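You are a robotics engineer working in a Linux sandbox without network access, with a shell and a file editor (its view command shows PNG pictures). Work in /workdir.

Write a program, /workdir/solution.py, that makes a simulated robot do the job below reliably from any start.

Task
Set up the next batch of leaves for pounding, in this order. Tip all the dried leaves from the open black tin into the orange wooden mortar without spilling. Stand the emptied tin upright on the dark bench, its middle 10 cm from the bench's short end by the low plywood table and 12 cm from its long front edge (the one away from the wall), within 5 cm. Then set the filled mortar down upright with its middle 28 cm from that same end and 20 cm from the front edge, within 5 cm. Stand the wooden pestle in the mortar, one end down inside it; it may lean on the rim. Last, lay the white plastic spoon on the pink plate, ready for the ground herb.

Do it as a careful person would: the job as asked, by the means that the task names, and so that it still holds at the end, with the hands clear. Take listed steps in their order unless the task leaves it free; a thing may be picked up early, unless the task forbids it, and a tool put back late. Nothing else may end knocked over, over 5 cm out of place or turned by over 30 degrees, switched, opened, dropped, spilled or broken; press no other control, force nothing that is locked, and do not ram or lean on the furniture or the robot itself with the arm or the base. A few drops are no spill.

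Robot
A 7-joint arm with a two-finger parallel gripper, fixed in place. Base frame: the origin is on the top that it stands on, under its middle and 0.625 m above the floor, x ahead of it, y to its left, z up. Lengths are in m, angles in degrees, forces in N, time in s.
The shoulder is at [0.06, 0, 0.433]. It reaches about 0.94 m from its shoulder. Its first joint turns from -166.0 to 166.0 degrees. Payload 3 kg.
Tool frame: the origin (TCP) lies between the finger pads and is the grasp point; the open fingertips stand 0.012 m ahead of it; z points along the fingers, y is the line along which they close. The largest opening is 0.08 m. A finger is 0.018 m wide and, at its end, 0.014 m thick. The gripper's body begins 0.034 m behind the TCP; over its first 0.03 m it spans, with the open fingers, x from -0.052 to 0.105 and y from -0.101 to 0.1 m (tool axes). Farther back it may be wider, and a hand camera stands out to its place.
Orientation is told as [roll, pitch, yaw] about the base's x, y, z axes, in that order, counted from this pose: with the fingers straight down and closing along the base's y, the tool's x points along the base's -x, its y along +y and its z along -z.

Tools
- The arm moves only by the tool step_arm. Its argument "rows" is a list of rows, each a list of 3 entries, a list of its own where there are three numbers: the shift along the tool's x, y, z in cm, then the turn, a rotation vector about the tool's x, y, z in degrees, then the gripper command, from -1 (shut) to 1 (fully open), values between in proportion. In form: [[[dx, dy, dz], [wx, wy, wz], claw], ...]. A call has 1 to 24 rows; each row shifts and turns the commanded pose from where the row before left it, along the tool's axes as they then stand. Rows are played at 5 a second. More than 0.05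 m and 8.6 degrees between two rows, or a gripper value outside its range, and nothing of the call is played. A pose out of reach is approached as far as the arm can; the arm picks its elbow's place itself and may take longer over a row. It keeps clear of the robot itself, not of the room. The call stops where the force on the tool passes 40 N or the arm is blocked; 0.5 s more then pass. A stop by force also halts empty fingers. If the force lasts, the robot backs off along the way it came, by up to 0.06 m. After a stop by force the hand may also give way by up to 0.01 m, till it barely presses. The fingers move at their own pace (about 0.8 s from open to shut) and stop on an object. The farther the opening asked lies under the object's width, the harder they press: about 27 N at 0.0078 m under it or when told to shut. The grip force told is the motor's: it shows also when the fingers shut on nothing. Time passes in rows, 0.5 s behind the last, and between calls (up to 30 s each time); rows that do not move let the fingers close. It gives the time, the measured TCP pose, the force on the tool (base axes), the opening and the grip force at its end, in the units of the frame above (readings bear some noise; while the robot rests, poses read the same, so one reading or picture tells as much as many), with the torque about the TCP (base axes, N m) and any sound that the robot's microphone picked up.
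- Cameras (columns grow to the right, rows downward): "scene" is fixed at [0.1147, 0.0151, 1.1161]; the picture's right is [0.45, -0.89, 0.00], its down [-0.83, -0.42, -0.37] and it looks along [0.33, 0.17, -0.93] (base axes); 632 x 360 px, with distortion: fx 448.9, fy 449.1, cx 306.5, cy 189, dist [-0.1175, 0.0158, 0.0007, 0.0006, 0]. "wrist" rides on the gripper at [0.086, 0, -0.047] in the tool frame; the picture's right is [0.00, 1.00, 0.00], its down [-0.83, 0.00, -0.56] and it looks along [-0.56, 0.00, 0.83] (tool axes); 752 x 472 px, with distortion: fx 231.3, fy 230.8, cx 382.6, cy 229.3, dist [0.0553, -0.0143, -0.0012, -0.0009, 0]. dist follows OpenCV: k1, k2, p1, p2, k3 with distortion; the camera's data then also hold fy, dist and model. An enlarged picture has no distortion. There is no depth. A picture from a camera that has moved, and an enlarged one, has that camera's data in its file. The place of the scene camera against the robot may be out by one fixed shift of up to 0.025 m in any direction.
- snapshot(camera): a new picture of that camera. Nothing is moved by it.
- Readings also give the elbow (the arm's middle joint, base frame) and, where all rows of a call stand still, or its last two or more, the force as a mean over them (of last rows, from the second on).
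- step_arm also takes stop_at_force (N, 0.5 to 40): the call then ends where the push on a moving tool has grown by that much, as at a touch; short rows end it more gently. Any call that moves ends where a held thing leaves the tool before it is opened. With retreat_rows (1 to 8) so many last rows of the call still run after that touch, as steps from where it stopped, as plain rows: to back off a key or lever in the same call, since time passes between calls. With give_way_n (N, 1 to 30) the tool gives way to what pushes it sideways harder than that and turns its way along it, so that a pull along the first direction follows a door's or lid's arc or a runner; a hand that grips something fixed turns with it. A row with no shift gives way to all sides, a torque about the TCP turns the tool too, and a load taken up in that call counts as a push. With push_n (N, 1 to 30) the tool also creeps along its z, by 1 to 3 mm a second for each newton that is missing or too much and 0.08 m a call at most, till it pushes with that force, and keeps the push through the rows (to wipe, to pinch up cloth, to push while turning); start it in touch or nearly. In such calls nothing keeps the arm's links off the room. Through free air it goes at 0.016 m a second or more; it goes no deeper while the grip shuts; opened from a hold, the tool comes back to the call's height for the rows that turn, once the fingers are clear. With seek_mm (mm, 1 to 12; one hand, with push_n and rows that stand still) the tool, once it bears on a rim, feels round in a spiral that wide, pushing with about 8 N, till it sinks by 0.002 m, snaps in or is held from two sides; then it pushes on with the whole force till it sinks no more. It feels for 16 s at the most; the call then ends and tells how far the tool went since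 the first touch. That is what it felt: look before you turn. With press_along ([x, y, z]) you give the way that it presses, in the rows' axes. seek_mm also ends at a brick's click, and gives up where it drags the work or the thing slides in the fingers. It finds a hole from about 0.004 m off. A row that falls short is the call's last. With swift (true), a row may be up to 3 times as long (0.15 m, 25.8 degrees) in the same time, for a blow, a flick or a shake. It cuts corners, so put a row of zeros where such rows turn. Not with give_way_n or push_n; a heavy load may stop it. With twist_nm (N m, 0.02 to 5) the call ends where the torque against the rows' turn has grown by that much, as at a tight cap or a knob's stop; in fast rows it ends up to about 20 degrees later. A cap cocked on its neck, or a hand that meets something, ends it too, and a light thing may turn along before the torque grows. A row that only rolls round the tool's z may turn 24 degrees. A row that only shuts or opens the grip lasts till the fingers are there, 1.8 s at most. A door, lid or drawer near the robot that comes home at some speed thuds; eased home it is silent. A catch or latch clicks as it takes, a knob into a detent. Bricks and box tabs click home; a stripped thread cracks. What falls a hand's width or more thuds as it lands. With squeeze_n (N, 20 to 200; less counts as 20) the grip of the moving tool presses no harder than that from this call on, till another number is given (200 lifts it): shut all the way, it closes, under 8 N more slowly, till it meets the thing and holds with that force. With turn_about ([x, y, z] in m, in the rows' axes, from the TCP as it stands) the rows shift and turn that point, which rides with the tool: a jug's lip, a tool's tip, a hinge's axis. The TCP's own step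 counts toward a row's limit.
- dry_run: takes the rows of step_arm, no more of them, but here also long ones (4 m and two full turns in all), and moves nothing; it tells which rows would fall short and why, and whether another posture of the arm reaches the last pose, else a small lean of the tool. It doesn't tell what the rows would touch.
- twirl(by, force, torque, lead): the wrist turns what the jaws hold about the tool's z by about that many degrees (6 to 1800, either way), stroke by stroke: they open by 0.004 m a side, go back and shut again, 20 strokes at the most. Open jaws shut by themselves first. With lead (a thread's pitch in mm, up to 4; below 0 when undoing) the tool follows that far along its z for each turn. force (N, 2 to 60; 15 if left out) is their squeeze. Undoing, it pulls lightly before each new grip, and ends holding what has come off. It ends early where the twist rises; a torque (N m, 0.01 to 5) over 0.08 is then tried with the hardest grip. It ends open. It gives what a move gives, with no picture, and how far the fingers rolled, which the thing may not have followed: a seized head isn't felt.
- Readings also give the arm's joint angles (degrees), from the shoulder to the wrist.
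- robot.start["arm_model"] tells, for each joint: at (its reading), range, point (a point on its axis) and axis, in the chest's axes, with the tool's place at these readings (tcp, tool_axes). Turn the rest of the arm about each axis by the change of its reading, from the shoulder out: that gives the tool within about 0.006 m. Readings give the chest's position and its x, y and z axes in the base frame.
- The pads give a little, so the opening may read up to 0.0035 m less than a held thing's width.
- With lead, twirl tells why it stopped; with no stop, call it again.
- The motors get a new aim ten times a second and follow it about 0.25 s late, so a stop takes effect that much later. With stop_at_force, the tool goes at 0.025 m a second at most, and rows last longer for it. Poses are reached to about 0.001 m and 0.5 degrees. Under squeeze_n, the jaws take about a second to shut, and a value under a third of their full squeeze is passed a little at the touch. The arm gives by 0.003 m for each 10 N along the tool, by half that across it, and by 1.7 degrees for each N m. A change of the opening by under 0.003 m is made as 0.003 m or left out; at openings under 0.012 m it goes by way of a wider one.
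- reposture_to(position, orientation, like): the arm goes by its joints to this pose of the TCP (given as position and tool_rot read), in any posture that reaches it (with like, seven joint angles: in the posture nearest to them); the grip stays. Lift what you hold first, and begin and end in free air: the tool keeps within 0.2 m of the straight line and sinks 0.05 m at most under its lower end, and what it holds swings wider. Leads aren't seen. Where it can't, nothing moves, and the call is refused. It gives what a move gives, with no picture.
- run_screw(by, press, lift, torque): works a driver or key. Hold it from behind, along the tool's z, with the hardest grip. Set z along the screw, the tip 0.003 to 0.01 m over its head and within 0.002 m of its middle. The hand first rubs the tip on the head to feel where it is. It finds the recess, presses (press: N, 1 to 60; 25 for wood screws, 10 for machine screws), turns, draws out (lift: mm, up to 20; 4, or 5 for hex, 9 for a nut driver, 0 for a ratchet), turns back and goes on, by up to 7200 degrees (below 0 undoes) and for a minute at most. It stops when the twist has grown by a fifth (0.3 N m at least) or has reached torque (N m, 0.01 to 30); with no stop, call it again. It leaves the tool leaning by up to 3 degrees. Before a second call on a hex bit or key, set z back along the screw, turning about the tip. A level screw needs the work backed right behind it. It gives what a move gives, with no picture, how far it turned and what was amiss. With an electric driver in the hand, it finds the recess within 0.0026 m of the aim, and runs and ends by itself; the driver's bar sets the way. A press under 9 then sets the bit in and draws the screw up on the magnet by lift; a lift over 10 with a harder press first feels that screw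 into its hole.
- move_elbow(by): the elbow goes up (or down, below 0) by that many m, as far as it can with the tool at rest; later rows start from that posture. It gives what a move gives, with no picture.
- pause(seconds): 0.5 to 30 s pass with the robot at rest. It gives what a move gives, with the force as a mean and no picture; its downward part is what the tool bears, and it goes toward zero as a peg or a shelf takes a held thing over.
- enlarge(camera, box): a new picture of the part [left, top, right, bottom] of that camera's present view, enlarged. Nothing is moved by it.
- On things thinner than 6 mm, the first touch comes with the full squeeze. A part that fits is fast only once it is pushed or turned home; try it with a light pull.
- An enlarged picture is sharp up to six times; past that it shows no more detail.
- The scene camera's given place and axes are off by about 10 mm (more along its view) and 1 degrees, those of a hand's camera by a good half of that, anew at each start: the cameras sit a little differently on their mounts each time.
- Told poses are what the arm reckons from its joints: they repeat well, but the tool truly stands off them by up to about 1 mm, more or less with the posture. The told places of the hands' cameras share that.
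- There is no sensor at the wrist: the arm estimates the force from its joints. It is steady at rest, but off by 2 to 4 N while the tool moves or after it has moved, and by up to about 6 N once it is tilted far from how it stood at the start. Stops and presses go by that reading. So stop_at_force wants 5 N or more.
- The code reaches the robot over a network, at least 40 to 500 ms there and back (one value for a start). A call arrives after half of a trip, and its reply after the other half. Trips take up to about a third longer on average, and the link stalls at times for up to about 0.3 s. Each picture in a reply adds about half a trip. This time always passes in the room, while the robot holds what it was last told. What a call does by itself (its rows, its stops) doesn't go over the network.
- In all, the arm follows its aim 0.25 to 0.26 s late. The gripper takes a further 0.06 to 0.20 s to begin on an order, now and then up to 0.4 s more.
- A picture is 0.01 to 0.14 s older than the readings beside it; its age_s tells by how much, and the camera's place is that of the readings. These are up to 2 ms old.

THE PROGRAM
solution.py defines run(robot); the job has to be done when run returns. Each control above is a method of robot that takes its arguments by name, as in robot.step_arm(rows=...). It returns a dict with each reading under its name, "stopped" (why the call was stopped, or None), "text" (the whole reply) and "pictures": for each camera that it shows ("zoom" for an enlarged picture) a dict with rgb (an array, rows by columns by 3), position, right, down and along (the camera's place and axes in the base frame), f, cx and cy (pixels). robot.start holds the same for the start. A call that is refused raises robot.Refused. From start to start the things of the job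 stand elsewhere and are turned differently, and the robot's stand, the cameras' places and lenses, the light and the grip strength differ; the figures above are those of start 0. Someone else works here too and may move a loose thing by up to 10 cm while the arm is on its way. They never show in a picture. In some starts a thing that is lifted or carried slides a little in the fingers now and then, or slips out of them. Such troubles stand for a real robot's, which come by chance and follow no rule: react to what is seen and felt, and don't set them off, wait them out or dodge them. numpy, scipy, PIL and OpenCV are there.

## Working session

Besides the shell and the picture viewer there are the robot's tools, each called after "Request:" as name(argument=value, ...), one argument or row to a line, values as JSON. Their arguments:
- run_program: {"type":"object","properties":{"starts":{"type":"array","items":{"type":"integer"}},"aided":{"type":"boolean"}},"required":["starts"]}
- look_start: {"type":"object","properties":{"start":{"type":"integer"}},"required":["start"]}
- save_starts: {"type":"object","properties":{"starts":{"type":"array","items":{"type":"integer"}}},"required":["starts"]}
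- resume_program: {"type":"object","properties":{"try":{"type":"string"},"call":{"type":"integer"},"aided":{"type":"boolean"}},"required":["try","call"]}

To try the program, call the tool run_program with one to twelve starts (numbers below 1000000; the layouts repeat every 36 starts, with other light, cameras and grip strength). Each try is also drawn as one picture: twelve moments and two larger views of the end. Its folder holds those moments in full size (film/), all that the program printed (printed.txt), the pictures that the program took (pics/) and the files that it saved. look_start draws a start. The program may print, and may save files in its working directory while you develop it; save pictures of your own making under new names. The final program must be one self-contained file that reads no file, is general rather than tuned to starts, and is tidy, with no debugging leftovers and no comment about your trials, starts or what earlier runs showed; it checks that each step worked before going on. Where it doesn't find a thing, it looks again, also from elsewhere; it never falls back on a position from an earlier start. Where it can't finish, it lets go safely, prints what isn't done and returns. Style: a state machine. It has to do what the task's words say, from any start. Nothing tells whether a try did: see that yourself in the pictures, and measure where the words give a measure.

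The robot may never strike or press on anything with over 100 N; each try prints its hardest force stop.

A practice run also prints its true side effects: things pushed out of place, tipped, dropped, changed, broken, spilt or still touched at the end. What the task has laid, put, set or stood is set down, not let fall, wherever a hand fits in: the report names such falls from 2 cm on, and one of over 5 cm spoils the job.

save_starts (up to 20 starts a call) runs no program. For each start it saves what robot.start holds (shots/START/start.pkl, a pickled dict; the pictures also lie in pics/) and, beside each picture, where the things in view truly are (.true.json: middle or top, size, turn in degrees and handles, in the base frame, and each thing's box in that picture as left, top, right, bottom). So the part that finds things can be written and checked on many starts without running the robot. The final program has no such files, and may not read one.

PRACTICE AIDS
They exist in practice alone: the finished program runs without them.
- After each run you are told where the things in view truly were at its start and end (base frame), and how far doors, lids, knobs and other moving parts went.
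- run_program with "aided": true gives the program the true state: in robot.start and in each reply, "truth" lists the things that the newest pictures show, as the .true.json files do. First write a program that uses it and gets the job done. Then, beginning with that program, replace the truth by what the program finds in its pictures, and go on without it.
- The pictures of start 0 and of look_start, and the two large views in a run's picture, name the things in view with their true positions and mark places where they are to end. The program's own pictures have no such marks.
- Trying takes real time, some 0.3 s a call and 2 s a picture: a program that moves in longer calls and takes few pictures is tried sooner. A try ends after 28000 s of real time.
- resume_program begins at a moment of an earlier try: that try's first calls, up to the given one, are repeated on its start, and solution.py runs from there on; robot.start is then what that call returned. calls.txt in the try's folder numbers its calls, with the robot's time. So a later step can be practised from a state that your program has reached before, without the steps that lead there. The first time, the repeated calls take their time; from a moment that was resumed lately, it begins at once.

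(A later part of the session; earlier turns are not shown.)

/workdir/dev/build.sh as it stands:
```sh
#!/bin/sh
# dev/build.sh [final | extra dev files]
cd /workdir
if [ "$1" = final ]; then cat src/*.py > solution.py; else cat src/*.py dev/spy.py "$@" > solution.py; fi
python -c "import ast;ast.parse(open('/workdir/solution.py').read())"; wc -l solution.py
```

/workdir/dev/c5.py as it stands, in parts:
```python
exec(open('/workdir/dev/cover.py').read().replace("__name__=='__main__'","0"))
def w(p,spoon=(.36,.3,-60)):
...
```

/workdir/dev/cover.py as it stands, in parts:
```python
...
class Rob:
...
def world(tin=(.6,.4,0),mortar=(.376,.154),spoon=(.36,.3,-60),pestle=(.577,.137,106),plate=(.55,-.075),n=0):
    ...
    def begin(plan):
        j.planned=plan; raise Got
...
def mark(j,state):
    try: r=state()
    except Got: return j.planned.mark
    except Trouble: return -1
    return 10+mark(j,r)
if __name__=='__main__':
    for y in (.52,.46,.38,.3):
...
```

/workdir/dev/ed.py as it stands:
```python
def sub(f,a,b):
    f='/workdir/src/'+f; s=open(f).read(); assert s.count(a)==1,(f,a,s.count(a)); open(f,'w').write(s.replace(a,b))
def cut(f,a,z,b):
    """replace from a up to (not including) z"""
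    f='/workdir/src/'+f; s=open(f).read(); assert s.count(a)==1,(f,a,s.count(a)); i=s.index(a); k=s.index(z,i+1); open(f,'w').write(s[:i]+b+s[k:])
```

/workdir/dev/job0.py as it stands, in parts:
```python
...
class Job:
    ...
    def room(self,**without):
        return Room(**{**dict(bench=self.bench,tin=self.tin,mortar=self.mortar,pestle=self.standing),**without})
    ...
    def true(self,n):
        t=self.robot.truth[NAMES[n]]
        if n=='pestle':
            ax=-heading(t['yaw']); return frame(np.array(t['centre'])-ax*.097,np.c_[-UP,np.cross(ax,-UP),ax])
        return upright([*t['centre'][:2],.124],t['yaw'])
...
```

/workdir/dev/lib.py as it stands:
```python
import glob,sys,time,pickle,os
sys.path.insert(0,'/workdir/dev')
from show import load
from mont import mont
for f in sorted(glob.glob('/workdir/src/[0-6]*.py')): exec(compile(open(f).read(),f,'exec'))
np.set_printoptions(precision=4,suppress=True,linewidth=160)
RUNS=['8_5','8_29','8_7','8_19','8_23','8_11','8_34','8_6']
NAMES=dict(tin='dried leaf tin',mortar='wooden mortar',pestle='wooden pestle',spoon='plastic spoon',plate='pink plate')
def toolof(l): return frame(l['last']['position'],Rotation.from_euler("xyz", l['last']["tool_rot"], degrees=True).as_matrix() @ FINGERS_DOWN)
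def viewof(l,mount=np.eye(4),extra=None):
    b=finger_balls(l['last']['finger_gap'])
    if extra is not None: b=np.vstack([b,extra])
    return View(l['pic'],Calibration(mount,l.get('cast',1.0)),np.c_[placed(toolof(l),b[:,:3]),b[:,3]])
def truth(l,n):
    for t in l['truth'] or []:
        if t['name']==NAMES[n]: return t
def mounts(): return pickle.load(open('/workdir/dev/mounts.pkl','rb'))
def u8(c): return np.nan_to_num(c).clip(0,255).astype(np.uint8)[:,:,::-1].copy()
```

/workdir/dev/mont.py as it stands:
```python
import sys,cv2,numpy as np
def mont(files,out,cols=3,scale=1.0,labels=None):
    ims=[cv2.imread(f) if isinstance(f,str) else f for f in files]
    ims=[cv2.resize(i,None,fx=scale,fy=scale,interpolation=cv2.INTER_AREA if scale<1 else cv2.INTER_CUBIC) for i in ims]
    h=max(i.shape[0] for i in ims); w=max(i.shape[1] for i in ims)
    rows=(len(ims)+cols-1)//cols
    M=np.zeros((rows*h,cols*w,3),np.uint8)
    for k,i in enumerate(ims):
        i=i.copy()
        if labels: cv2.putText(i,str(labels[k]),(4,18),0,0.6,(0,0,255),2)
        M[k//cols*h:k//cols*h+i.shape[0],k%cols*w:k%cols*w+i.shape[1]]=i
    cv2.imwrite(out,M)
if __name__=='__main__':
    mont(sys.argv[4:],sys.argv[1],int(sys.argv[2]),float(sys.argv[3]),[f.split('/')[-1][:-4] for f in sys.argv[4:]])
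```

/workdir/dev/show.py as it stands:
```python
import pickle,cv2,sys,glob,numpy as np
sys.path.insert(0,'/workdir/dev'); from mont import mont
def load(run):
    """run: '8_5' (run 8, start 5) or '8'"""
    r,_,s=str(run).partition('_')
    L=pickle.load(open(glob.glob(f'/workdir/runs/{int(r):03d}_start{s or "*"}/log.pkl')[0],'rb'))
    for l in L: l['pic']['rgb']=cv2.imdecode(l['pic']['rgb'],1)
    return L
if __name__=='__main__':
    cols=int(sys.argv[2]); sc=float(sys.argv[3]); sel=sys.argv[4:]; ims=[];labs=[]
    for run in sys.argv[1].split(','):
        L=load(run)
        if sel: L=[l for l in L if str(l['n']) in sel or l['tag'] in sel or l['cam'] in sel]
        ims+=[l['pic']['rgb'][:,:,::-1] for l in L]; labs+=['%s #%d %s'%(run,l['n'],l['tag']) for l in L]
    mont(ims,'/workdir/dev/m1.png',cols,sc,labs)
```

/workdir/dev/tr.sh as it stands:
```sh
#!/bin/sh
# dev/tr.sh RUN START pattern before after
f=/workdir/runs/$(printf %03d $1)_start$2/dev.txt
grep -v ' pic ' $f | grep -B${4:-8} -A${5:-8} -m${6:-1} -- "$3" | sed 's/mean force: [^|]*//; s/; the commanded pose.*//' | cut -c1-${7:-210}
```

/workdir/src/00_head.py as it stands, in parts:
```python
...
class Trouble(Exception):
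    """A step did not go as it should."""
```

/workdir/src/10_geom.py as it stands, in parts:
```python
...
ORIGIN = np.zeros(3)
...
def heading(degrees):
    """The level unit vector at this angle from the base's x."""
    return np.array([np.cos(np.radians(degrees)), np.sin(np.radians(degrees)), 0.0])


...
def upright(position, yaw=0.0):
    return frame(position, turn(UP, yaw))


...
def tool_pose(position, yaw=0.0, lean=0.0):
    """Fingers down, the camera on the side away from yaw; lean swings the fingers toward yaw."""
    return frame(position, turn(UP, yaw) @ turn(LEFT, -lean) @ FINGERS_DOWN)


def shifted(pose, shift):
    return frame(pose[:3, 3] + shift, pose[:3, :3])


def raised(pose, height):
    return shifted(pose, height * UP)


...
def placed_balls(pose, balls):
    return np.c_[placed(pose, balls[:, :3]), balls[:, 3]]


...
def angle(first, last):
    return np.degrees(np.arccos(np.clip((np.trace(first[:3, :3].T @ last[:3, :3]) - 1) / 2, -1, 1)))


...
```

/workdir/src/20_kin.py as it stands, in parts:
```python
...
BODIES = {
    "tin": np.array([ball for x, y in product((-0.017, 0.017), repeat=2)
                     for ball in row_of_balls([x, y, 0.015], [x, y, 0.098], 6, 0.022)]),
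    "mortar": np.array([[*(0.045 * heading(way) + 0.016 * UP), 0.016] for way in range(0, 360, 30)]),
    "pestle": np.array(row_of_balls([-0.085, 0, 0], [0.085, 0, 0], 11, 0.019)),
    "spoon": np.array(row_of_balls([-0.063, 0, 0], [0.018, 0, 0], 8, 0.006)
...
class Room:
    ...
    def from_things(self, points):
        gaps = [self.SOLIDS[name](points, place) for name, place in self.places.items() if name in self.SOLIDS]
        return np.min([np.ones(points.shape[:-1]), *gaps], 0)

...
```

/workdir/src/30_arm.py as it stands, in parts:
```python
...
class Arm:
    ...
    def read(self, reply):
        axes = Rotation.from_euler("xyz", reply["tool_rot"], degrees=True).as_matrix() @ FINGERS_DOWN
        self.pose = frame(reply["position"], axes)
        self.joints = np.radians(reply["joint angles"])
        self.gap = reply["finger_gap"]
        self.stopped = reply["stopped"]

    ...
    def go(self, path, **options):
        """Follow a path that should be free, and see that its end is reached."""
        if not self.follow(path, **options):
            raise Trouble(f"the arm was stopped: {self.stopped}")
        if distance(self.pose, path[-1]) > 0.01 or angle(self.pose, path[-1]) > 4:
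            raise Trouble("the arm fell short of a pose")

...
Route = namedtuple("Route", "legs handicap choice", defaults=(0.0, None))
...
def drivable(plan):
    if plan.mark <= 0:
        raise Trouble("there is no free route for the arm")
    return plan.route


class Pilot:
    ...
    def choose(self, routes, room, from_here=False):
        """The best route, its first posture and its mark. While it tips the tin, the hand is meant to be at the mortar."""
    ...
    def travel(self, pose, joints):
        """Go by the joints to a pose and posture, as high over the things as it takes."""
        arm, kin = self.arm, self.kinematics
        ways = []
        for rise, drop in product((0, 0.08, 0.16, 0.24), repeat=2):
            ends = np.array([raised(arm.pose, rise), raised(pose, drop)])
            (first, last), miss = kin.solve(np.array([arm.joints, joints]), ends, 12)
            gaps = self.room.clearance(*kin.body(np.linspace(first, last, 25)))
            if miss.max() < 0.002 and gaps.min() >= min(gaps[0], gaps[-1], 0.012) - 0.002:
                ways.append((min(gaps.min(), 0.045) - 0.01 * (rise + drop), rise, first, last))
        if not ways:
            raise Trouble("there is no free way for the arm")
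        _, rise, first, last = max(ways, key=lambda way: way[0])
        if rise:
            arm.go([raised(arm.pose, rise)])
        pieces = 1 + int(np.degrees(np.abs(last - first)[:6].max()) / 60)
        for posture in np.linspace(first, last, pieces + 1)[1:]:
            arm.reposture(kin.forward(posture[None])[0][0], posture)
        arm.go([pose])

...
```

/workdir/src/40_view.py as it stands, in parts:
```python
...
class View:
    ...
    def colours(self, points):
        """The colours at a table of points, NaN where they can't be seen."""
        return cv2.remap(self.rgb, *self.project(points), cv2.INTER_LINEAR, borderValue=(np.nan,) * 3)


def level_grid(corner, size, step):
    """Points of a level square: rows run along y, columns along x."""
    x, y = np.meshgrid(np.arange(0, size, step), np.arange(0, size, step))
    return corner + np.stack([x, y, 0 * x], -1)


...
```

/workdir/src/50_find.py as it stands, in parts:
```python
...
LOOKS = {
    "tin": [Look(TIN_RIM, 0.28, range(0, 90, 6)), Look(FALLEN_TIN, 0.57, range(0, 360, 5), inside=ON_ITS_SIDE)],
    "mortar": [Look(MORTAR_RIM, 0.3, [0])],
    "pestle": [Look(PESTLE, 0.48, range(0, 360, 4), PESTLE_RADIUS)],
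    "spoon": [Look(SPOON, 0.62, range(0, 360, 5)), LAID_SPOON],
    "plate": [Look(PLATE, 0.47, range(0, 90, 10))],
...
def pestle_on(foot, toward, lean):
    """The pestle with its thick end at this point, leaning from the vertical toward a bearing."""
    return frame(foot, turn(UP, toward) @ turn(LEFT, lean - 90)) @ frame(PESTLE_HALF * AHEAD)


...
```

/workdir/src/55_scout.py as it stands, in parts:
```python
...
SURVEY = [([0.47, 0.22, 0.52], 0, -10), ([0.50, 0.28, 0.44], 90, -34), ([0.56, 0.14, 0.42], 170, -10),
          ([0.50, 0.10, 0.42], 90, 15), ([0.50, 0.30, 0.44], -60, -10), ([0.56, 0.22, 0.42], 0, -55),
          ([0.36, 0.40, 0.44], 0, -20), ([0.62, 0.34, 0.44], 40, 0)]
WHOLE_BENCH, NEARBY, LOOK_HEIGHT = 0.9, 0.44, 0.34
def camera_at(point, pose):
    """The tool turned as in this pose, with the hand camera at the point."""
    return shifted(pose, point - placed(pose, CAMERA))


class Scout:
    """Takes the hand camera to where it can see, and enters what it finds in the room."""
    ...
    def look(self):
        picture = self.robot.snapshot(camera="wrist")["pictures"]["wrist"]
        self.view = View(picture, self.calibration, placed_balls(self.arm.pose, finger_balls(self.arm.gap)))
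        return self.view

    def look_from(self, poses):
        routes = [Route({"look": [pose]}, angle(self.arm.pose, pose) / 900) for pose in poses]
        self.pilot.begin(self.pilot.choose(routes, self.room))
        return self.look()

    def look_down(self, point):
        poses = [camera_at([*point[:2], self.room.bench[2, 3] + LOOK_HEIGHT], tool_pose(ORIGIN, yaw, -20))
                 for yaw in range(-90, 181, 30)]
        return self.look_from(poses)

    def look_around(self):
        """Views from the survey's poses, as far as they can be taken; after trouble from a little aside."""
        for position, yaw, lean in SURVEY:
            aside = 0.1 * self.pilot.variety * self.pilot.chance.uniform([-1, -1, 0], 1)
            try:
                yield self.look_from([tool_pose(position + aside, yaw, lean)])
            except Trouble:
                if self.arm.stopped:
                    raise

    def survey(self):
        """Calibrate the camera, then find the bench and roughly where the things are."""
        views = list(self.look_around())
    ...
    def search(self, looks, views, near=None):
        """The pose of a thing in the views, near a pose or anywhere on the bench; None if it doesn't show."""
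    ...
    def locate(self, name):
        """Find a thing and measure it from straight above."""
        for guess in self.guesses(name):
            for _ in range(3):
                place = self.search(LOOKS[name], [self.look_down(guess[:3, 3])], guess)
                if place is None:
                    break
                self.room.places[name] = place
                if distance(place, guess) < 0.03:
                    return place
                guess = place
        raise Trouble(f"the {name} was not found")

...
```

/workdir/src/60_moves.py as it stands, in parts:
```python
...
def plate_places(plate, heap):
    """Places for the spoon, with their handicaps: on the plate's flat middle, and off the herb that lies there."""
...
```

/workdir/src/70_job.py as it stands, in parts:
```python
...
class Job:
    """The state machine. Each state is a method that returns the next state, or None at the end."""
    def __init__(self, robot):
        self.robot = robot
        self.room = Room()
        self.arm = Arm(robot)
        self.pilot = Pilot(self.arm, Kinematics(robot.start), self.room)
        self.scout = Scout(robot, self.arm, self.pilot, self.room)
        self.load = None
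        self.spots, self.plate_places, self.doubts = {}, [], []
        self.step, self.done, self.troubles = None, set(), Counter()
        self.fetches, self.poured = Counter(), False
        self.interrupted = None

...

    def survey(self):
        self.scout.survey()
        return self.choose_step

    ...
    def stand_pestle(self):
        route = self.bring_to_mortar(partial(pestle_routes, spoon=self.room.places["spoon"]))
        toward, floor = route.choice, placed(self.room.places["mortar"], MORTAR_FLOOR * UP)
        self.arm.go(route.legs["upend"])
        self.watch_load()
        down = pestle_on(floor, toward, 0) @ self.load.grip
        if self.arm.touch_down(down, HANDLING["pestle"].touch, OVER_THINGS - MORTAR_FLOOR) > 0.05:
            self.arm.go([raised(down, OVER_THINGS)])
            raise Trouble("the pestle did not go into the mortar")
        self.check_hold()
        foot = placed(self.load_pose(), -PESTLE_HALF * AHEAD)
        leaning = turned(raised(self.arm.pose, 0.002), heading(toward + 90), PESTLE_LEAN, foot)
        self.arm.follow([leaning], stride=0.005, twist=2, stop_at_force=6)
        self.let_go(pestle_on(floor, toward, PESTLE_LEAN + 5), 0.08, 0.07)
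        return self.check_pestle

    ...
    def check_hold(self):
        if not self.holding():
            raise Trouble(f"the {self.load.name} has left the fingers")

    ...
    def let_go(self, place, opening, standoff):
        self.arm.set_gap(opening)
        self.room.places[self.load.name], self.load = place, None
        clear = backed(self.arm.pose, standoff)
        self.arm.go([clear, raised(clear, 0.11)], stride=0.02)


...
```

```bash
cd /workdir; python - <<'E'
import json,glob
for n in range(40):
    T={}
    for f in glob.glob(f'shots/{n}/**/*.true.json',recursive=True):
        d=json.load(open(f)); d=d if isinstance(d,list) else d.get('things',d)
        for t in d: T[t['name']]=t
    print(n,*[(k.split()[-1],[round(x,2) for x in T[k]['centre'][:2]],T[k]['yaw']) for k in ('dried leaf tin','wooden mortar','wooden pestle','plastic spoon','pink plate') if k in T])
E
dev/tr.sh 16 115 'left the tool' 12 1
```

```text
0 ('tin', [0.43, 0.37], -26.0) ('mortar', [0.38, 0.15], 180.0) ('pestle', [0.58, 0.14], -74.0) ('spoon', [0.33, 0.3], -84.0) ('plate', [0.55, -0.07], 173.0)
1 ('tin', [0.62, 0.41], -151.0) ('mortar', [0.38, 0.15], -180.0) ('pestle', [0.58, 0.14], -74.0) ('spoon', [0.36, 0.29], -43.0) ('plate', [0.55, -0.07], 173.0)
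2 ('tin', [0.41, 0.43], -170.0) ('mortar', [0.38, 0.15], 180.0) ('pestle', [0.58, 0.14], -74.0) ('spoon', [0.35, 0.32], 36.0) ('plate', [0.55, -0.07], 173.0)
3 ('tin', [0.43, 0.45], -160.0) ('mortar', [0.38, 0.15], -180.0) ('pestle', [0.58, 0.14], -74.0) ('spoon', [0.35, 0.32], -63.0) ('plate', [0.55, -0.07], 173.0)
4 ('tin', [0.54, 0.36], -120.0) ('mortar', [0.38, 0.15], 180.0) ('pestle', [0.58, 0.14], -74.0) ('spoon', [0.37, 0.3], -42.0) ('plate', [0.55, -0.07], 173.0)
5 ('tin', [0.54, 0.43], -79.0) ('mortar', [0.38, 0.15], 180.0) ('pestle', [0.58, 0.14], -74.0) ('spoon', [0.42, 0.47], 89.0) ('plate', [0.55, -0.07], 173.0)
6 ('tin', [0.47, 0.53], 76.0) ('mortar', [0.38, 0.15], 180.0) ('pestle', [0.58, 0.14], -74.0) ('spoon', [0.41, 0.31], 72.0) ('plate', [0.55, -0.07], 173.0)
7 ('tin', [0.64, 0.44], -116.0) ('mortar', [0.38, 0.15], 180.0) ('pestle', [0.58, 0.14], -74.0) ('spoon', [0.44, 0.34], -92.0) ('plate', [0.55, -0.07], 173.0)
8 ('tin', [0.55, 0.38], -70.0) ('mortar', [0.38, 0.15], 180.0) ('pestle', [0.58, 0.14], -74.0) ('spoon', [0.35, 0.28], 3.0) ('plate', [0.55, -0.07], 173.0)
9 ('tin', [0.71, 0.36], 79.0) ('mortar', [0.38, 0.15], -180.0) ('pestle', [0.58, 0.14], -74.0) ('spoon', [0.39, 0.29], -49.0) ('plate', [0.55, -0.07], 173.0)
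10 ('tin', [0.67, 0.48], -36.0) ('mortar', [0.38, 0.15], 180.0) ('pestle', [0.58, 0.14], -74.0) ('spoon', [0.36, 0.32], -120.0) ('plate', [0.55, -0.07], 173.0)
11 ('tin', [0.73, 0.37], 128.0) ('mortar', [0.38, 0.15], 180.0) ('pestle', [0.58, 0.14], -74.0) ('spoon', [0.42, 0.31], -90.0) ('plate', [0.55, -0.07], 173.0)
12 ('tin', [0.61, 0.42], -143.0) ('mortar', [0.38, 0.15], -180.0) ('pestle', [0.58, 0.14], -74.0) ('spoon', [0.37, 0.3], -110.0) ('plate', [0.55, -0.07], 173.0)
13 ('tin', [0.45, 0.35], -176.0) ('mortar', [0.38, 0.15], 180.0) ('pestle', [0.58, 0.14], -74.0) ('spoon', [0.36, 0.31], -81.0) ('plate', [0.55, -0.07], 173.0)
14 ('tin', [0.55, 0.38], 159.0) ('mortar', [0.38, 0.15], 180.0) ('pestle', [0.58, 0.14], -74.0) ('spoon', [0.4, 0.3], 112.0) ('plate', [0.55, -0.07], 173.0)
15 ('tin', [0.6, 0.46], -160.0) ('mortar', [0.38, 0.15], 180.0) ('pestle', [0.58, 0.14], -74.0) ('spoon', [0.36, 0.32], 29.0) ('plate', [0.55, -0.07], 173.0)
16 ('tin', [0.44, 0.45], 157.0) ('mortar', [0.38, 0.15], 180.0) ('pestle', [0.58, 0.14], -74.0) ('spoon', [0.36, 0.29], -143.0) ('plate', [0.55, -0.07], 173.0)
17 ('tin', [0.64, 0.49], -168.0) ('mortar', [0.38, 0.15], -180.0) ('pestle', [0.58, 0.14], -74.0) ('spoon', [0.39, 0.28], 180.0) ('plate', [0.55, -0.07], 173.0)
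18 ('tin', [0.69, 0.51], -163.0) ('mortar', [0.38, 0.15], 180.0) ('pestle', [0.58, 0.14], -74.0) ('spoon', [0.39, 0.3], -117.0) ('plate', [0.55, -0.07], 173.0)
19 ('tin', [0.65, 0.47], -6.0) ('mortar', [0.46, 0.17], 88.0) ('pestle', [0.58, 0.14], -74.0) ('spoon', [0.39, 0.3], -38.0) ('plate', [0.55, -0.07], 173.0)
20 ('tin', [0.64, 0.36], -53.0) ('mortar', [0.38, 0.15], 180.0) ('pestle', [0.58, 0.14], -74.0) ('spoon', [0.32, 0.3], 71.0) ('plate', [0.55, -0.07], 173.0)
21 ('tin', [0.53, 0.49], -55.0) ('mortar', [0.38, 0.15], 180.0) ('pestle', [0.58, 0.14], -74.0) ('spoon', [0.38, 0.31], 86.0) ('plate', [0.55, -0.07], 173.0)
22 ('tin', [0.4, 0.48], 37.0) ('mortar', [0.38, 0.15], 180.0) ('pestle', [0.58, 0.14], -74.0) ('spoon', [0.37, 0.32], 171.0) ('plate', [0.55, -0.07], 173.0)
23 ('tin', [0.55, 0.31], 180.0) ('mortar', [0.38, 0.15], 180.0) ('pestle', [0.58, 0.14], -74.0) ('spoon', [0.35, 0.35], -43.0) ('plate', [0.55, -0.07], 173.0)
24 ('tin', [0.73, 0.36], 58.0) ('mortar', [0.38, 0.15], 180.0) ('pestle', [0.58, 0.14], -74.0) ('spoon', [0.38, 0.31], -136.0) ('plate', [0.55, -0.07], 173.0)
25 ('tin', [0.69, 0.39], -27.0) ('mortar', [0.38, 0.15], -180.0) ('pestle', [0.58, 0.14], -74.0) ('spoon', [0.37, 0.3], -21.0) ('plate', [0.55, -0.07], 173.0)
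26 ('tin', [0.68, 0.47], 25.0) ('mortar', [0.45, 0.15], -94.0) ('pestle', [0.58, 0.14], -74.0) ('spoon', [0.38, 0.31], 53.0) ('plate', [0.55, -0.07], 173.0)
27 ('tin', [0.59, 0.37], -55.0) ('mortar', [0.38, 0.15], 180.0) ('pestle', [0.58, 0.14], -74.0) ('spoon', [0.31, 0.3], 93.0) ('plate', [0.55, -0.07], 173.0)
28 ('tin', [0.69, 0.35], 176.0) ('mortar', [0.38, 0.15], 180.0) ('pestle', [0.58, 0.14], -74.0) ('spoon', [0.36, 0.27], 11.0) ('plate', [0.55, -0.07], 173.0)
29 ('tin', [0.33, 0.35], 0.0) ('mortar', [0.38, 0.15], 180.0) ('pestle', [0.58, 0.14], -74.0) ('spoon', [0.39, 0.28], 180.0) ('plate', [0.55, -0.07], 173.0)
30 ('tin', [0.43, 0.49], -57.0) ('mortar', [0.38, 0.15], 180.0) ('pestle', [0.58, 0.14], -74.0) ('spoon', [0.37, 0.31], -97.0) ('plate', [0.55, -0.07], 173.0)
31 ('tin', [0.61, 0.4], 70.0) ('mortar', [0.38, 0.15], 180.0) ('pestle', [0.58, 0.14], -74.0) ('spoon', [0.38, 0.33], 151.0) ('plate', [0.55, -0.07], 173.0)
32 ('tin', [0.5, 0.45], 7.0) ('mortar', [0.38, 0.15], 180.0) ('pestle', [0.58, 0.14], -74.0) ('spoon', [0.34, 0.33], 124.0) ('plate', [0.55, -0.07], 173.0)
33 ('tin', [0.48, 0.49], -92.0) ('mortar', [0.38, 0.15], 180.0) ('pestle', [0.58, 0.14], -74.0) ('spoon', [0.38, 0.3], 61.0) ('plate', [0.55, -0.07], 173.0)
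34 ('tin', [0.64, 0.33], 176.0) ('mortar', [0.38, 0.15], 180.0) ('pestle', [0.58, 0.14], -74.0) ('spoon', [0.43, 0.36], -101.0) ('plate', [0.55, -0.07], 173.0)
35 ('tin', [0.69, 0.46], 49.0) ('mortar', [0.38, 0.15], 180.0) ('pestle', [0.58, 0.14], -74.0) ('spoon', [0.36, 0.28], -7.0) ('plate', [0.55, -0.07], 173.0)
36 ('tin', [0.43, 0.37], -26.0) ('mortar', [0.38, 0.15], 180.0) ('pestle', [0.58, 0.14], -74.0) ('spoon', [0.33, 0.3], -84.0) ('plate', [0.55, -0.07], 173.0)
37 ('tin', [0.62, 0.41], -152.0) ('mortar', [0.38, 0.15], 180.0) ('pestle', [0.58, 0.14], -74.0) ('spoon', [0.36, 0.29], -43.0) ('plate', [0.55, -0.07], 173.0)
38 ('tin', [0.41, 0.43], -170.0) ('mortar', [0.38, 0.15], -180.0) ('pestle', [0.58, 0.14], -74.0) ('spoon', [0.35, 0.32], 36.0) ('plate', [0.55, -0.07], 173.0)
39 ('tin', [0.43, 0.45], -160.0) ('mortar', [0.38, 0.15], 180.0) ('pestle', [0.58, 0.14], -74.0) ('spoon', [0.35, 0.32], -63.0) ('plate', [0.55, -0.07], 173.0)
   #119 take_spoon.pick_up step2 t246 p[0.4363, 0.3005, 0.2865] F[0.9, -0.6, 1.2] gap 0.0800/0 q[22, 0, 16, 146, 26, 27, 107] 
   #120 take_spoon.pick_up.set_gap step2 t248 p[0.437, 0.3011, 0.287] F[0.7, 0.3, -0.1] gap 0.0451/0 q[22, 0, 16, 146, 26, 28, 107] 
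  > settle SPOON d0.6 a0 s0.91
   #122 take_spoon.pick_up step21 t253 p[0.4366, 0.3011, 0.1878] F[1.9, 0.5, -1.1] gap 0.0451/0 q[22, 16, 18, 145, 32, 12, 99] 
  > settle SPOON d1.3 a1 s0.92
   #124 take_spoon.pick_up step11 t256 p[0.4363, 0.3006, 0.1419] F[0.7, -0.7, -0.8] gap 0.0451/0 q[20, 25, 20, 142, 35, 6, 95] 
   #125 take_spoon.pick_up.touch_down step2 t257 p[0.4365, 0.3007, 0.142] F[3.1, -0.2, 0.1] gap 0.0451/0 q[19, 25, 21, 142, 36, 5, 94] 
   #126 take_spoon.pick_up.touch_down step24 t260 p[0.4366, 0.3007, 0.1381] F[0.1, -1.2, 0.0] gap 0.0451/0 q[18, 26, 22, 142, 36, 5, 94] stopped in row 10: the force on the tool changed by as much as was asked
  > touch_down 0.4 mm
   #127 take_spoon.pick_up step2 t261 p[0.4364, 0.3007, 0.1391] F[0.5, -2.1, -0.8] gap 0.0451/0 q[18, 25, 21, 142, 36, 5, 94] 
   #128 take_spoon.pick_up.set_gap step2 t262 p[0.4364, 0.3008, 0.139] F[0.5, -2.0, -0.9] gap 0.0288/38 q[18, 25, 21, 142, 36, 5, 94] 
   !! #129 plastic spoon [0.437, 0.344, 0.126] -> [0.437, 0.317, 0.126] yaw -87.0 tilt 4 rel [-0.009  0.     0.098] was [ 0.038 -0.001  0.024]
   #129 take_spoon.pick_up step15 t264 p[0.4358, 0.3006, 0.2227] F[0.4, -2.6, -3.5] gap 0.0000/24 q[23, 10, 16, 146, 30, 17, 102] stopped in row 6: the held thing left the tool
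take_spoon: the arm was stopped: stopped in row 6: the held thing left the tool
```

```bash
cd /workdir; cat > /tmp/a.py <<'E'
import sys; sys.path.insert(0,'/workdir/dev')
from lib import *
ims=[];labs=[]
for p in sorted(glob.glob('/workdir/runs/016_*')):
    r=p.split('/')[-1].replace('_start','_').lstrip('0'); L=load(r)
    l=[l for l in L if l['tag'].startswith('review.check_tin')][0]
    v=viewof(l,l['mount']); c=np.array(truth(l,'tin')['centre']); c[2]=.126
    ims.append(u8(255*(v.colours(level_grid(c-[.07,.07,0],.14,.0006))/255)**.5)); labs.append(r)
    l=[l for l in L if l['tag'].startswith('review.check_pestle')][0]
    v=viewof(l,l['mount']); c=np.array(truth(l,'mortar')['centre']); c[2]=.2
    ims.append(u8(v.colours(level_grid(c-[.105,.105,0],.21,.0009)))); labs.append(r)
mont(ims,'/workdir/dev/m1.png',6,.85,labs)
E
python /tmp/a.py
```

```text
(no output)
```

View /workdir/dev/m1.png

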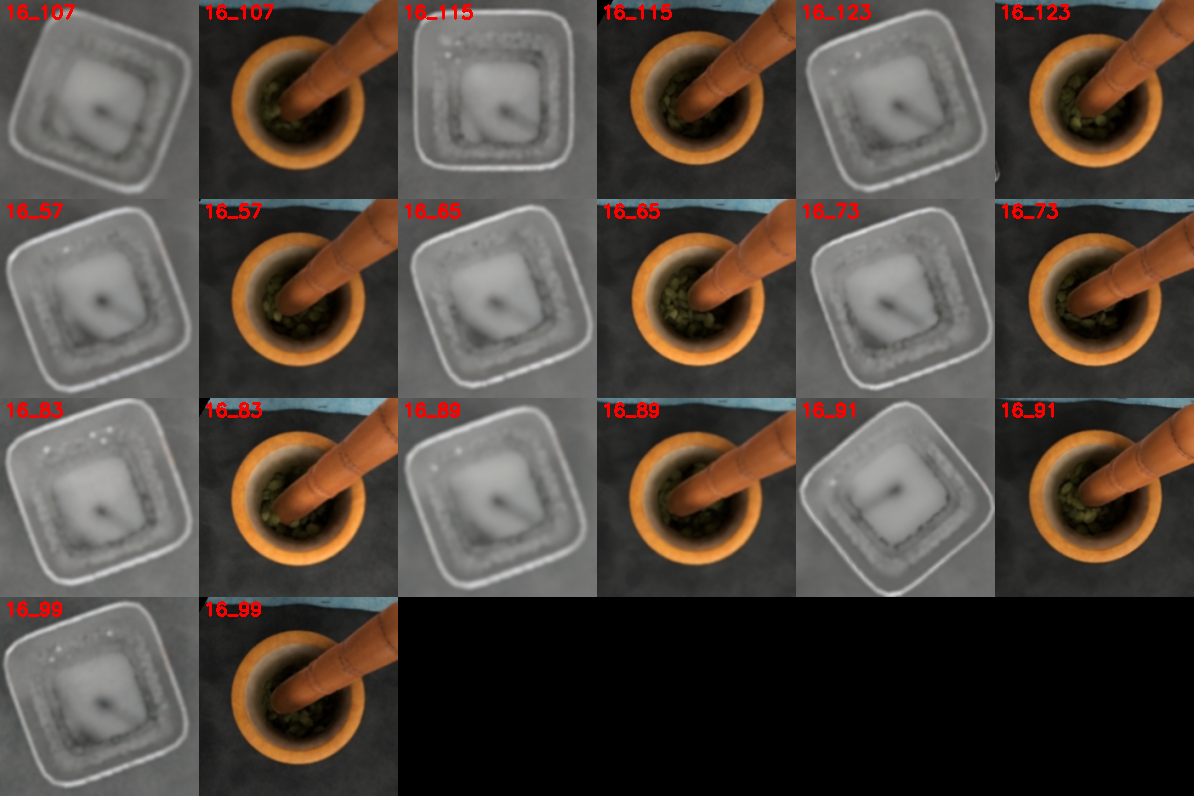

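```bash
cd /workdir; cat > /tmp/e.py <<'E'
exec(open('/workdir/dev/ed.py').read())
f='55_scout.py'
cut(f,'    def look_from(self, poses):','    def survey(self):','''    def look_from(self, poses):
        """A view from the best of the poses; None if the arm has no way to any."""
        plan = self.pilot.choose([Route({"look": [pose]}, angle(self.arm.pose, pose) / 900) for pose in poses], self.room)
        try:
            self.pilot.begin(plan)
        except NoRoute:
            return None
        return self.look()

    def look_down(self, point):
        camera = [*point[:2], self.room.bench[2, 3] + LOOK_HEIGHT]
        return self.look_from([camera_at(camera, tool_pose(ORIGIN, yaw, -20)) for yaw in range(-90, 181, 30)])

    def look_around(self):
        """Views from the survey's poses, as far as they can be taken; after trouble from a little aside."""
        for position, yaw, lean in SURVEY:
            aside = 0.1 * self.pilot.variety * self.pilot.chance.uniform([-1, -1, 0], 1)
            view = self.look_from([tool_pose(position + aside, yaw, lean)])
            if view is not None:
                yield view

''')
sub(f,'''                place = self.search(LOOKS[name], [self.look_down(guess[:3, 3])], guess)
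''','''                view = self.look_down(guess[:3, 3])
                place = None if view is None else self.search(LOOKS[name], [view], guess)
''')
sub('00_head.py','''    """A step did not go as it should."""
''','''    """A step did not go as it should."""


class NoRoute(Trouble):
    """The arm has no free way to do what a step needs."""
''')
sub('30_arm.py','raise Trouble("there is no free route for the arm")','raise NoRoute("there is no free route for the arm")')
sub('30_arm.py','raise Trouble("there is no free way for the arm")','raise NoRoute("there is no free way to where the route begins")')
sub('70_job.py','''        self.check_hold()
        self.let_go(route.choice,''','''        self.check_hold()
        if self.load.name == "spoon":
            self.arm.go([raised(self.arm.pose, 0.0015)])
        self.let_go(route.choice,''')
E
python /tmp/e.py; cat > dev/c6.py <<'E'
exec(open('/workdir/dev/cover.py').read().replace("__name__=='__main__'","0"))
def w(s):
    j=world(tin=(.352,.455,-20),mortar=(.535,.375),spoon=s); j.step='spoon'
    j.room.places['pestle']=pestle_on(np.array([.525,.385,.15]),-35,25)
    j.find_plate=lambda:setattr(j,'plate_places',plate_places(j.room.places['plate'],np.array([[.5,-.11,.13]])))
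    return j
if __name__=='__main__':
  for y in (.42,.38,.34,.3,.26,.22):
    row=''
    for x in (.28,.32,.36,.4,.44,.48,.52):
        c=''
        for yaw in range(0,360,45):
            j=w((x,y,yaw)); b=placed_balls(j.room.places['spoon'],BODIES['spoon'])
            if (j.room.from_things(b[:,:3])-b[:,3]).min()<.01 or b[:,0].min()<.255: c+='.'; continue
            m=mark(j,j.take_spoon); c+='#' if m<=0 else str(min(int(m*10),9))
        row+=c+'  '
    print(y,row,flush=True)
E
time python dev/c6.py
```

```text
0.42 ..5...3.  ........  ........  ........  .##..##.  ........  ........  
0.38 ..9...7.  7..77..7  #...#...  .7...6..  ..#...#.  ........  ........  
0.34 ..7...9.  69994779  29.909.7  39753975  ..6#..5#  ........  ........  
0.3 ..7...9.  78897997  99999999  99999799  ..9#8.9#  ...#...#  ........  
0.26 ..7...7.  77778877  99999999  99979999  99977777  9..69..5  #..5#..4  
0.22 ..5...7.  77767776  87779997  99999999  99999999  99997999  79997779  
real	5m13.546s
user	5m13.012s
sys	0m0.615s
```

```bash
cd /workdir; cat > dev/shift.py <<'E'


# ---- dev only: make the first measured place of each thing stale, as if it had been moved afterwards
_rng=np.random.default_rng(); _todo={('take_tin','tin'),('take_tin','mortar'),('take_mortar','mortar'),('take_pestle','pestle'),('take_spoon','spoon'),('find_plate','plate'),('check_mortar','mortar')}
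_loc=Scout.locate
def locate(self,name):
    p=_loc(self,name); key=(sys._getframe(1).f_code.co_name,name)
    if key in _todo:
        _todo.discard(key); d=_rng.uniform(.03,.1)*heading(_rng.uniform(0,360)); q=shifted(p@upright(ORIGIN,_rng.uniform(-25,25)),d)
        print('STALE',key,d.round(3)); self.room.places[name]=q
        if key==('check_mortar','mortar'): self.room.places[name]=p; _late.append(q); return p
        return q
    return p
_late=[]
Scout.locate=locate
_tp=Job.take_pestle
def take_pestle(self):
    if _late: self.room.places['mortar']=_late.pop()
    return _tp(self)
Job.take_pestle=take_pestle
_sl=Job.shows_leaves
Job.shows_leaves=lambda self,tin: _sl(self,tin) or not self.poured
_lp=leafy_points
def leafy_points(view,middle,radius):
    r=_lp(view,middle,radius)
    return np.zeros((200,3)) if radius==.022 else r
E
dev/build.sh dev/shift.py
```

```text
1603 solution.py
```

Request:
run_program(
  starts=[40,54,58,60],
  aided=true,
)

```text
start 40: the program ran to its end; ended at 646 s after 364 calls; force stops 0; side effects: none; picture: runs/017_start40/film.png
truly, at the start (base frame, m): dried leaf tin middle [0.538, 0.365, 0.181], turned -120.0 degrees; wooden mortar middle [0.376, 0.154, 0.181], turned 180.0 degrees; bench front strip top [0.88, 0.445, 0.124], turned 180.0 degrees; wooden pestle middle [0.577, 0.137, 0.141], turned -74.0 degrees; mortar top [0.376, 0.154, 0.151], turned 180.0 degrees; plastic spoon middle [0.374, 0.303, 0.126], turned -42.0 degrees; pink plate middle [0.55, -0.075, 0.136], turned 173.0 degrees; heat sealer middle [0.319, 0.052, 0.135], turned -66.0 degrees; sealer jaw middle [0.351, 0.043, 0.135], turned to 14.7 degrees (shut 15.0, open 0.0)
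truly, at the end (base frame, m): dried leaf tin middle [0.352, 0.453, 0.181], turned -110.0 degrees; wooden mortar middle [0.545, 0.373, 0.18], turned 150.0 degrees; bench front strip top [0.88, 0.445, 0.124], turned 180.0 degrees; wooden pestle middle [0.576, 0.36, 0.241], turned 158.0 degrees; plastic spoon middle [0.374, 0.303, 0.126], turned -42.0 degrees; pink plate middle [0.55, -0.075, 0.136], turned 173.0 degrees; lid middle [0.77, 0.21, 0.134], turned 180.0 degrees
truly, parts that move: sealer jaw turns from 15 (shut) to 0 (open) degrees: 14.7 at the start, 14.7 to 14.7 on the way, 14.7 at the end; scale power key slides from 0 (shut) to 1 (open) mm: -0 at the start, -0 to -0 on the way, -0 at the end; scale tare key slides from 0 (shut) to 1 (open) mm: -0 at the start, -0 to -0 on the way, -0 at the end; sealer power key slides from 0 (shut) to 2 (open) mm: -0 at the start, -0 to -0 on the way, -0 at the end
STALE ('take_tin', 'mortar') [-0.009 -0.082  0.   ]
STALE ('take_tin', 'tin') [0.025 0.042 0.   ]
take_tin: the tin is not where it was
take_tin: the arm was stopped: stopped in row 7: the held thing left the tool; the commanded pose is now the measured one
STALE ('take_mortar', 'mortar') [-0.08  -0.037  0.   ]
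take_mortar: the mortar is not where it was
STALE ('check_mortar', 'mortar') [-0.008  0.051  0.   ]
STALE ('take_pestle', 'pestle') [-0.031  0.019  0.   ]
take_pestle: the pestle is not where it was
take_pestle: the arm was stopped: stopped in row 5: the held thing left the tool; the commanded pose is now the measured one
check_pestle: the pestle is not in the mortar
take_pestle: the pestle was not found
take_pestle: the pestle was not found
take_pestle: the pestle was not found
take_pestle: the pestle was not found
take_pestle: the pestle was not found
take_pestle: the pestle was not found
Not done: stand the pestle in the mortar; lay the spoon on the plate

start 54: the program ran to its end; ended at 440 s after 219 calls; force stops 0; side effects: none; picture: runs/017_start54/film.png
truly, at the start (base frame, m): dried leaf tin middle [0.692, 0.507, 0.181], turned -163.0 degrees; wooden mortar middle [0.376, 0.154, 0.181], turned 180.0 degrees; bench front strip top [0.88, 0.445, 0.124], turned 180.0 degrees; wooden pestle middle [0.577, 0.137, 0.141], turned -74.0 degrees; mortar top [0.376, 0.154, 0.151], turned 180.0 degrees; plastic spoon middle [0.389, 0.3, 0.126], turned -117.0 degrees; pink plate middle [0.55, -0.075, 0.136], turned 173.0 degrees; sealer power key middle [0.298, 0.082, 0.145], slid to -0.0 (shut 0.0, open 0.002); sealer jaw middle [0.351, 0.043, 0.135], turned to 14.7 degrees (shut 15.0, open 0.0); heat sealer middle [0.319, 0.052, 0.135], turned -66.0 degrees
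truly, at the end (base frame, m): dried leaf tin middle [0.353, 0.453, 0.181], turned -110.0 degrees; wooden mortar middle [0.534, 0.375, 0.18], turned 153.0 degrees; bench front strip top [0.88, 0.445, 0.124], turned 180.0 degrees; wooden pestle middle [0.556, 0.351, 0.239], turned 139.0 degrees; mortar top [0.534, 0.375, 0.15], turned 153.0 degrees; plastic spoon middle [0.553, -0.062, 0.131], turned 144.0 degrees; pink plate middle [0.55, -0.075, 0.136], turned 173.0 degrees; lid middle [0.77, 0.21, 0.134], turned 180.0 degrees
truly, parts that move: sealer power key slides from 0 (shut) to 2 (open) mm: -0 at the start, -0 to -0 on the way, -0 at the end; sealer jaw turns from 15 (shut) to 0 (open) degrees: 14.7 at the start, 14.7 to 14.7 on the way, 14.7 at the end; scale power key slides from 0 (shut) to 1 (open) mm: -0 at the start, -0 to -0 on the way, -0 at the end; scale tare key slides from 0 (shut) to 1 (open) mm: -0 at the start, -0 to -0 on the way, -0 at the end
STALE ('take_tin', 'mortar') [0.013 0.059 0.   ]
STALE ('take_tin', 'tin') [-0.033 -0.022  0.   ]
take_tin: the tin is not where it was
STALE ('take_mortar', 'mortar') [0.064 0.045 0.   ]
take_mortar: the mortar is not where it was
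STALE ('check_mortar', 'mortar') [-0.041 -0.054  0.   ]
STALE ('take_pestle', 'pestle') [-0.095 -0.022  0.   ]
take_pestle: the pestle is not where it was
STALE ('find_plate', 'plate') [0.027 0.025 0.   ]
STALE ('take_spoon', 'spoon') [-0.061  0.051  0.   ]
take_spoon: the spoon is not where it was
The job is done.

start 58: the program ran to its end; ended at 353 s after 203 calls; force stops 0; side effects: none; picture: runs/017_start58/film.png
truly, at the start (base frame, m): dried leaf tin middle [0.395, 0.481, 0.181], turned 37.0 degrees; wooden mortar middle [0.376, 0.154, 0.181], turned 180.0 degrees; bench front strip top [0.88, 0.445, 0.124], turned 180.0 degrees; wooden pestle middle [0.577, 0.137, 0.141], turned -74.0 degrees; mortar top [0.376, 0.154, 0.151], turned 180.0 degrees; plastic spoon middle [0.366, 0.32, 0.126], turned 171.0 degrees; pink plate middle [0.55, -0.075, 0.136], turned 173.0 degrees; scale power key middle [0.435, 0.058, 0.137], slid to -0.0 (shut 0.0, open 0.001); scale tare key middle [0.399, 0.053, 0.137], slid to -0.0 (shut 0.0, open 0.001); sealer power key middle [0.298, 0.082, 0.145], slid to -0.0 (shut 0.0, open 0.002); pocket scale middle [0.42, 0.032, 0.132], turned -173.0 degrees; sealer jaw middle [0.351, 0.043, 0.135], turned to 14.7 degrees (shut 15.0, open 0.0); heat sealer middle [0.319, 0.052, 0.135], turned -66.0 degrees
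truly, at the end (base frame, m): dried leaf tin middle [0.353, 0.454, 0.181], turned 70.0 degrees; wooden mortar middle [0.535, 0.372, 0.18], turned 118.0 degrees; bench front strip top [0.88, 0.445, 0.124], turned 180.0 degrees; wooden pestle middle [0.554, 0.354, 0.234], turned -36.0 degrees; plastic spoon middle [0.554, -0.05, 0.131], turned 175.0 degrees; pink plate middle [0.551, -0.075, 0.136], turned 173.0 degrees; lid middle [0.77, 0.21, 0.134], turned 180.0 degrees
truly, parts that move: scale power key slides from 0 (shut) to 1 (open) mm: -0 at the start, -0 to -0 on the way, -0 at the end; scale tare key slides from 0 (shut) to 1 (open) mm: -0 at the start, -0 to -0 on the way, -0 at the end; sealer power key slides from 0 (shut) to 2 (open) mm: -0 at the start, -0 to -0 on the way, -0 at the end; sealer jaw turns from 15 (shut) to 0 (open) degrees: 14.7 at the start, 14.7 to 14.7 on the way, 14.7 at the end
STALE ('take_tin', 'mortar') [ 0.058 -0.067  0.   ]
STALE ('take_tin', 'tin') [0.037 0.054 0.   ]
take_tin: the tin is not where it was
STALE ('take_mortar', 'mortar') [ 0.012 -0.04   0.   ]
take_mortar: the mortar is not where it was
STALE ('check_mortar', 'mortar') [ 0.028 -0.092  0.   ]
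STALE ('take_pestle', 'pestle') [ 0.067 -0.027  0.   ]
fetch_pestle: the pestle is not where it was
STALE ('find_plate', 'plate') [-0.024  0.05   0.   ]
STALE ('take_spoon', 'spoon') [0.036 0.008 0.   ]
take_spoon: the spoon is not where it was
The job is done.

start 60: the program ran to its end; ended at 426 s after 204 calls; force stops 0; side effects: none; picture: runs/017_start60/film.png
truly, at the start (base frame, m): dried leaf tin middle [0.728, 0.361, 0.181], turned 58.0 degrees; wooden mortar middle [0.376, 0.154, 0.181], turned 180.0 degrees; bench front strip top [0.88, 0.445, 0.124], turned 180.0 degrees; wooden pestle middle [0.577, 0.137, 0.141], turned -74.0 degrees; mortar top [0.376, 0.154, 0.151], turned 180.0 degrees; plastic spoon middle [0.376, 0.308, 0.126], turned -136.0 degrees; pink plate middle [0.55, -0.075, 0.136], turned 173.0 degrees
truly, at the end (base frame, m): dried leaf tin middle [0.364, 0.452, 0.181], turned -180.0 degrees; wooden mortar middle [0.534, 0.37, 0.18], turned 124.0 degrees; bench front strip top [0.88, 0.445, 0.124], turned 180.0 degrees; wooden pestle middle [0.562, 0.35, 0.243], turned 153.0 degrees; mortar top [0.534, 0.37, 0.15], turned 124.0 degrees; plastic spoon middle [0.554, -0.066, 0.131], turned 145.0 degrees; pink plate middle [0.55, -0.075, 0.136], turned 173.0 degrees; lid middle [0.77, 0.21, 0.134], turned 180.0 degrees; sealed sachet middle [0.719, 0.035, 0.172], turned 176.0 degrees
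truly, parts that move: scale power key slides from 0 (shut) to 1 (open) mm: -0 at the start, -0 to -0 on the way, -0 at the end; scale tare key slides from 0 (shut) to 1 (open) mm: -0 at the start, -0 to -0 on the way, -0 at the end; sealer power key slides from 0 (shut) to 2 (open) mm: -0 at the start, -0 to -0 on the way, -0 at the end; sealer jaw turns from 15 (shut) to 0 (open) degrees: 14.7 at the start, 14.7 to 14.7 on the way, 14.7 at the end
STALE ('take_tin', 'mortar') [-0.001  0.057  0.   ]
STALE ('take_tin', 'tin') [-0.057 -0.017  0.   ]
take_tin: the tin is not where it was
STALE ('take_mortar', 'mortar') [0.006 0.056 0.   ]
take_mortar: the mortar is not where it was
STALE ('check_mortar', 'mortar') [-0.047 -0.     0.   ]
STALE ('take_pestle', 'pestle') [-0.075 -0.028  0.   ]
take_pestle: the pestle is not where it was
STALE ('find_plate', 'plate') [0.063 0.062 0.   ]
STALE ('take_spoon', 'spoon') [-0.026  0.053  0.   ]
take_spoon: the spoon is not where it was
The job is done.
```

```bash
cd /workdir; dev/tr.sh 17 40 'pestle is not in the mortar' 22 0 | cut -c1-170; dev/tr.sh 17 40 'take_tin: the arm' 3 0; for f in runs/01[0-7]_start*/dev.txt; do grep '> support PESTLE s' $f | awk '{printf "%s ", substr($4,2)}'; echo -n '| '; done; cat > /tmp/a.py <<'E'
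import sys; sys.path.insert(0,'/workdir/dev')
from lib import *
L=load('17_40'); l=[l for l in L if l['tag'].startswith('check_pestle')][0]
v=viewof(l,l['mount']); c=np.array(truth(l,'mortar')['centre']); c[2]=.2
print(truth(l,'pestle'))
cv2.imwrite('/workdir/dev/m1.png',u8(v.colours(level_grid(c-[.17,.17,0],.34,.0006))))
E
python /tmp/a.py
```

```text
  > search MORTAR_RIM (0.5462 0.3724 0.124 y-8) s0.76
  > play n27 ok10 best 0.75
   #176 stand_pestle.bring_to_mortar step5 t325 p[0.4962, 0.3909, 0.3976] F[1.9, 1.8, -2.3] gap 0.0320/30 q[80, 5, -33, 122, -32, 47, -92] 
  > support PESTLE_TOP s0.68
  > follow_pestle d[-6.  0.  0.] a2
  > search MORTAR_RIM (0.5463 0.3723 0.124 y0) s0.75
   #178 stand_pestle step7 t328 p[0.5463, 0.3725, 0.3984] F[2.7, 1.1, -2.1] gap 0.0320/30 q[90, 13, -42, 123, -80, 53, -52] 
  > support PESTLE_TOP s0.69
  > follow_pestle d[-6.  0.  0.] a0
   #180 stand_pestle.touch_down step2 t329 p[0.5453, 0.3727, 0.3973] F[3.0, 0.6, -2.4] gap 0.0320/30 q[91, 14, -42, 123, -82, 55, -51] 
   #181 stand_pestle.touch_down step24 t334 p[0.5482, 0.3721, 0.307] F[3.6, 1.6, -2.9] gap 0.0320/30 q[88, 27, -41, 122, -82, 49, -40] 
   #182 stand_pestle.touch_down step10 t336 p[0.5491, 0.3717, 0.2903] F[2.1, 0.7, 1.4] gap 0.0320/30 q[88, 29, -40, 122, -82, 48, -38] stopped in row 7: the force on the 
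   #183 stand_pestle.touch_down step7 t337 p[0.5486, 0.3724, 0.2898] F[2.6, 0.0, 1.8] gap 0.0320/30 q[88, 29, -40, 122, -83, 48, -38] stopped in row 4: the force on the t
  > touch_down 5.9 mm
   #184 stand_pestle step10 t340 p[0.5862, 0.3585, 0.2861] F[1.8, 0.1, 2.1] gap 0.0320/30 q[75, 27, -36, 118, -70, 34, -56] 
   !! #185 wooden pestle [0.577, 0.362, 0.246] -> [0.577, 0.359, 0.248] yaw 158.0 tilt 76 rel [-0.036  0.002  0.016] was [-0.038 -0.     0.016]
   #185 stand_pestle.let_go.set_gap step2 t342 p[0.586, 0.3585, 0.2864] F[1.1, 0.2, -1.7] gap 0.0796/0 q[75, 27, -36, 118, -70, 34, -57] 
   #186 stand_pestle.let_go step10 t345 p[0.5327, 0.377, 0.4368] F[1.3, 2.0, -3.9] gap 0.0796/0 q[80, 5, -32, 122, -64, 52, -70] 
   #187 check_pestle.locate.locate.look_from.reposture repo t347 p[0.4904, 0.4051, 0.3905] F[1.9, 0.3, -2.2] gap 0.0796/0 q[44, 8, 4, 116, -25, 54, -87] 
   #188 check_pestle.locate.locate.look_from step2 t348 p[0.4897, 0.4042, 0.3902] F[3.7, 1.6, -2.3] gap 0.0796/0 q[44, 8, 4, 117, -25, 54, -87] 
  > search MORTAR_RIM (0.5455 0.3721 0.124 y0) s0.67
  > support PESTLE s0.30
check_pestle: the pestle is not in the mortar
   #60 take_tin.pick_up.set_gap step2 t103 p[0.5556, 0.3552, 0.2094] F[3.4, 1.9, 1.0] gap 0.0733/30 q[19, 52, 4, 80, 40, 93, -143] 
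   !! #62 dried leaf tin [0.538, 0.365, 0.181] -> [0.553, 0.361, 0.181] yaw -122.0 tilt 0 rel [ 0.111 -0.004  0.071] was [0.015 0.    0.032]
   #62 take_tin.pick_up step9 t105 p[0.5549, 0.355, 0.3124] F[2.8, 1.1, -1.9] gap 0.0051/0 q[19, 41, 3, 83, 41, 99, -138] stopped in row 7: the held thing left the tool
take_tin: the arm was stopped: stopped in row 7: the held thing left the tool
0.45 0.49 | 0.52 0.53 | 0.46 0.49 | 0.50 0.57 | 0.53 0.55 | 0.51 | 0.54 0.51 | 0.44 0.49 | 0.49 0.54 | 0.46 0.50 | 0.58 0.57 | | 0.54 0.47 | 0.45 0.50 | 0.37 0.44 | 0.41 0.48 | 0.54 0.51 | 0.50 0.53 | 0.50 0.54 | | 0.46 0.51 | 0.47 0.48 | | 0.46 0.44 | 0.46 0.52 | 0.14 0.42 0.45 | | 0.14 | 0.14 | 0.14 0.35 0.37 | 0.14 0.52 0.51 | 0.48 0.51 | 0.50 0.53 | 0.47 0.53 | 0.55 0.52 | 0.35 0.41 | 0.51 0.54 | 0.44 0.48 | 0.52 0.52 | 0.49 0.51 | 0.53 0.49 | 0.30 | 0.56 0.56 | 0.53 0.55 | 0.48 0.46 | {'name': 'wooden pestle', 'centre': [0.577, 0.359, 0.248], 'size': [0.194, 0.035, 0.035], 'yaw': 157.0, 'tilt': 75, 'foot_top_z': [0.148, 0.347]}
```

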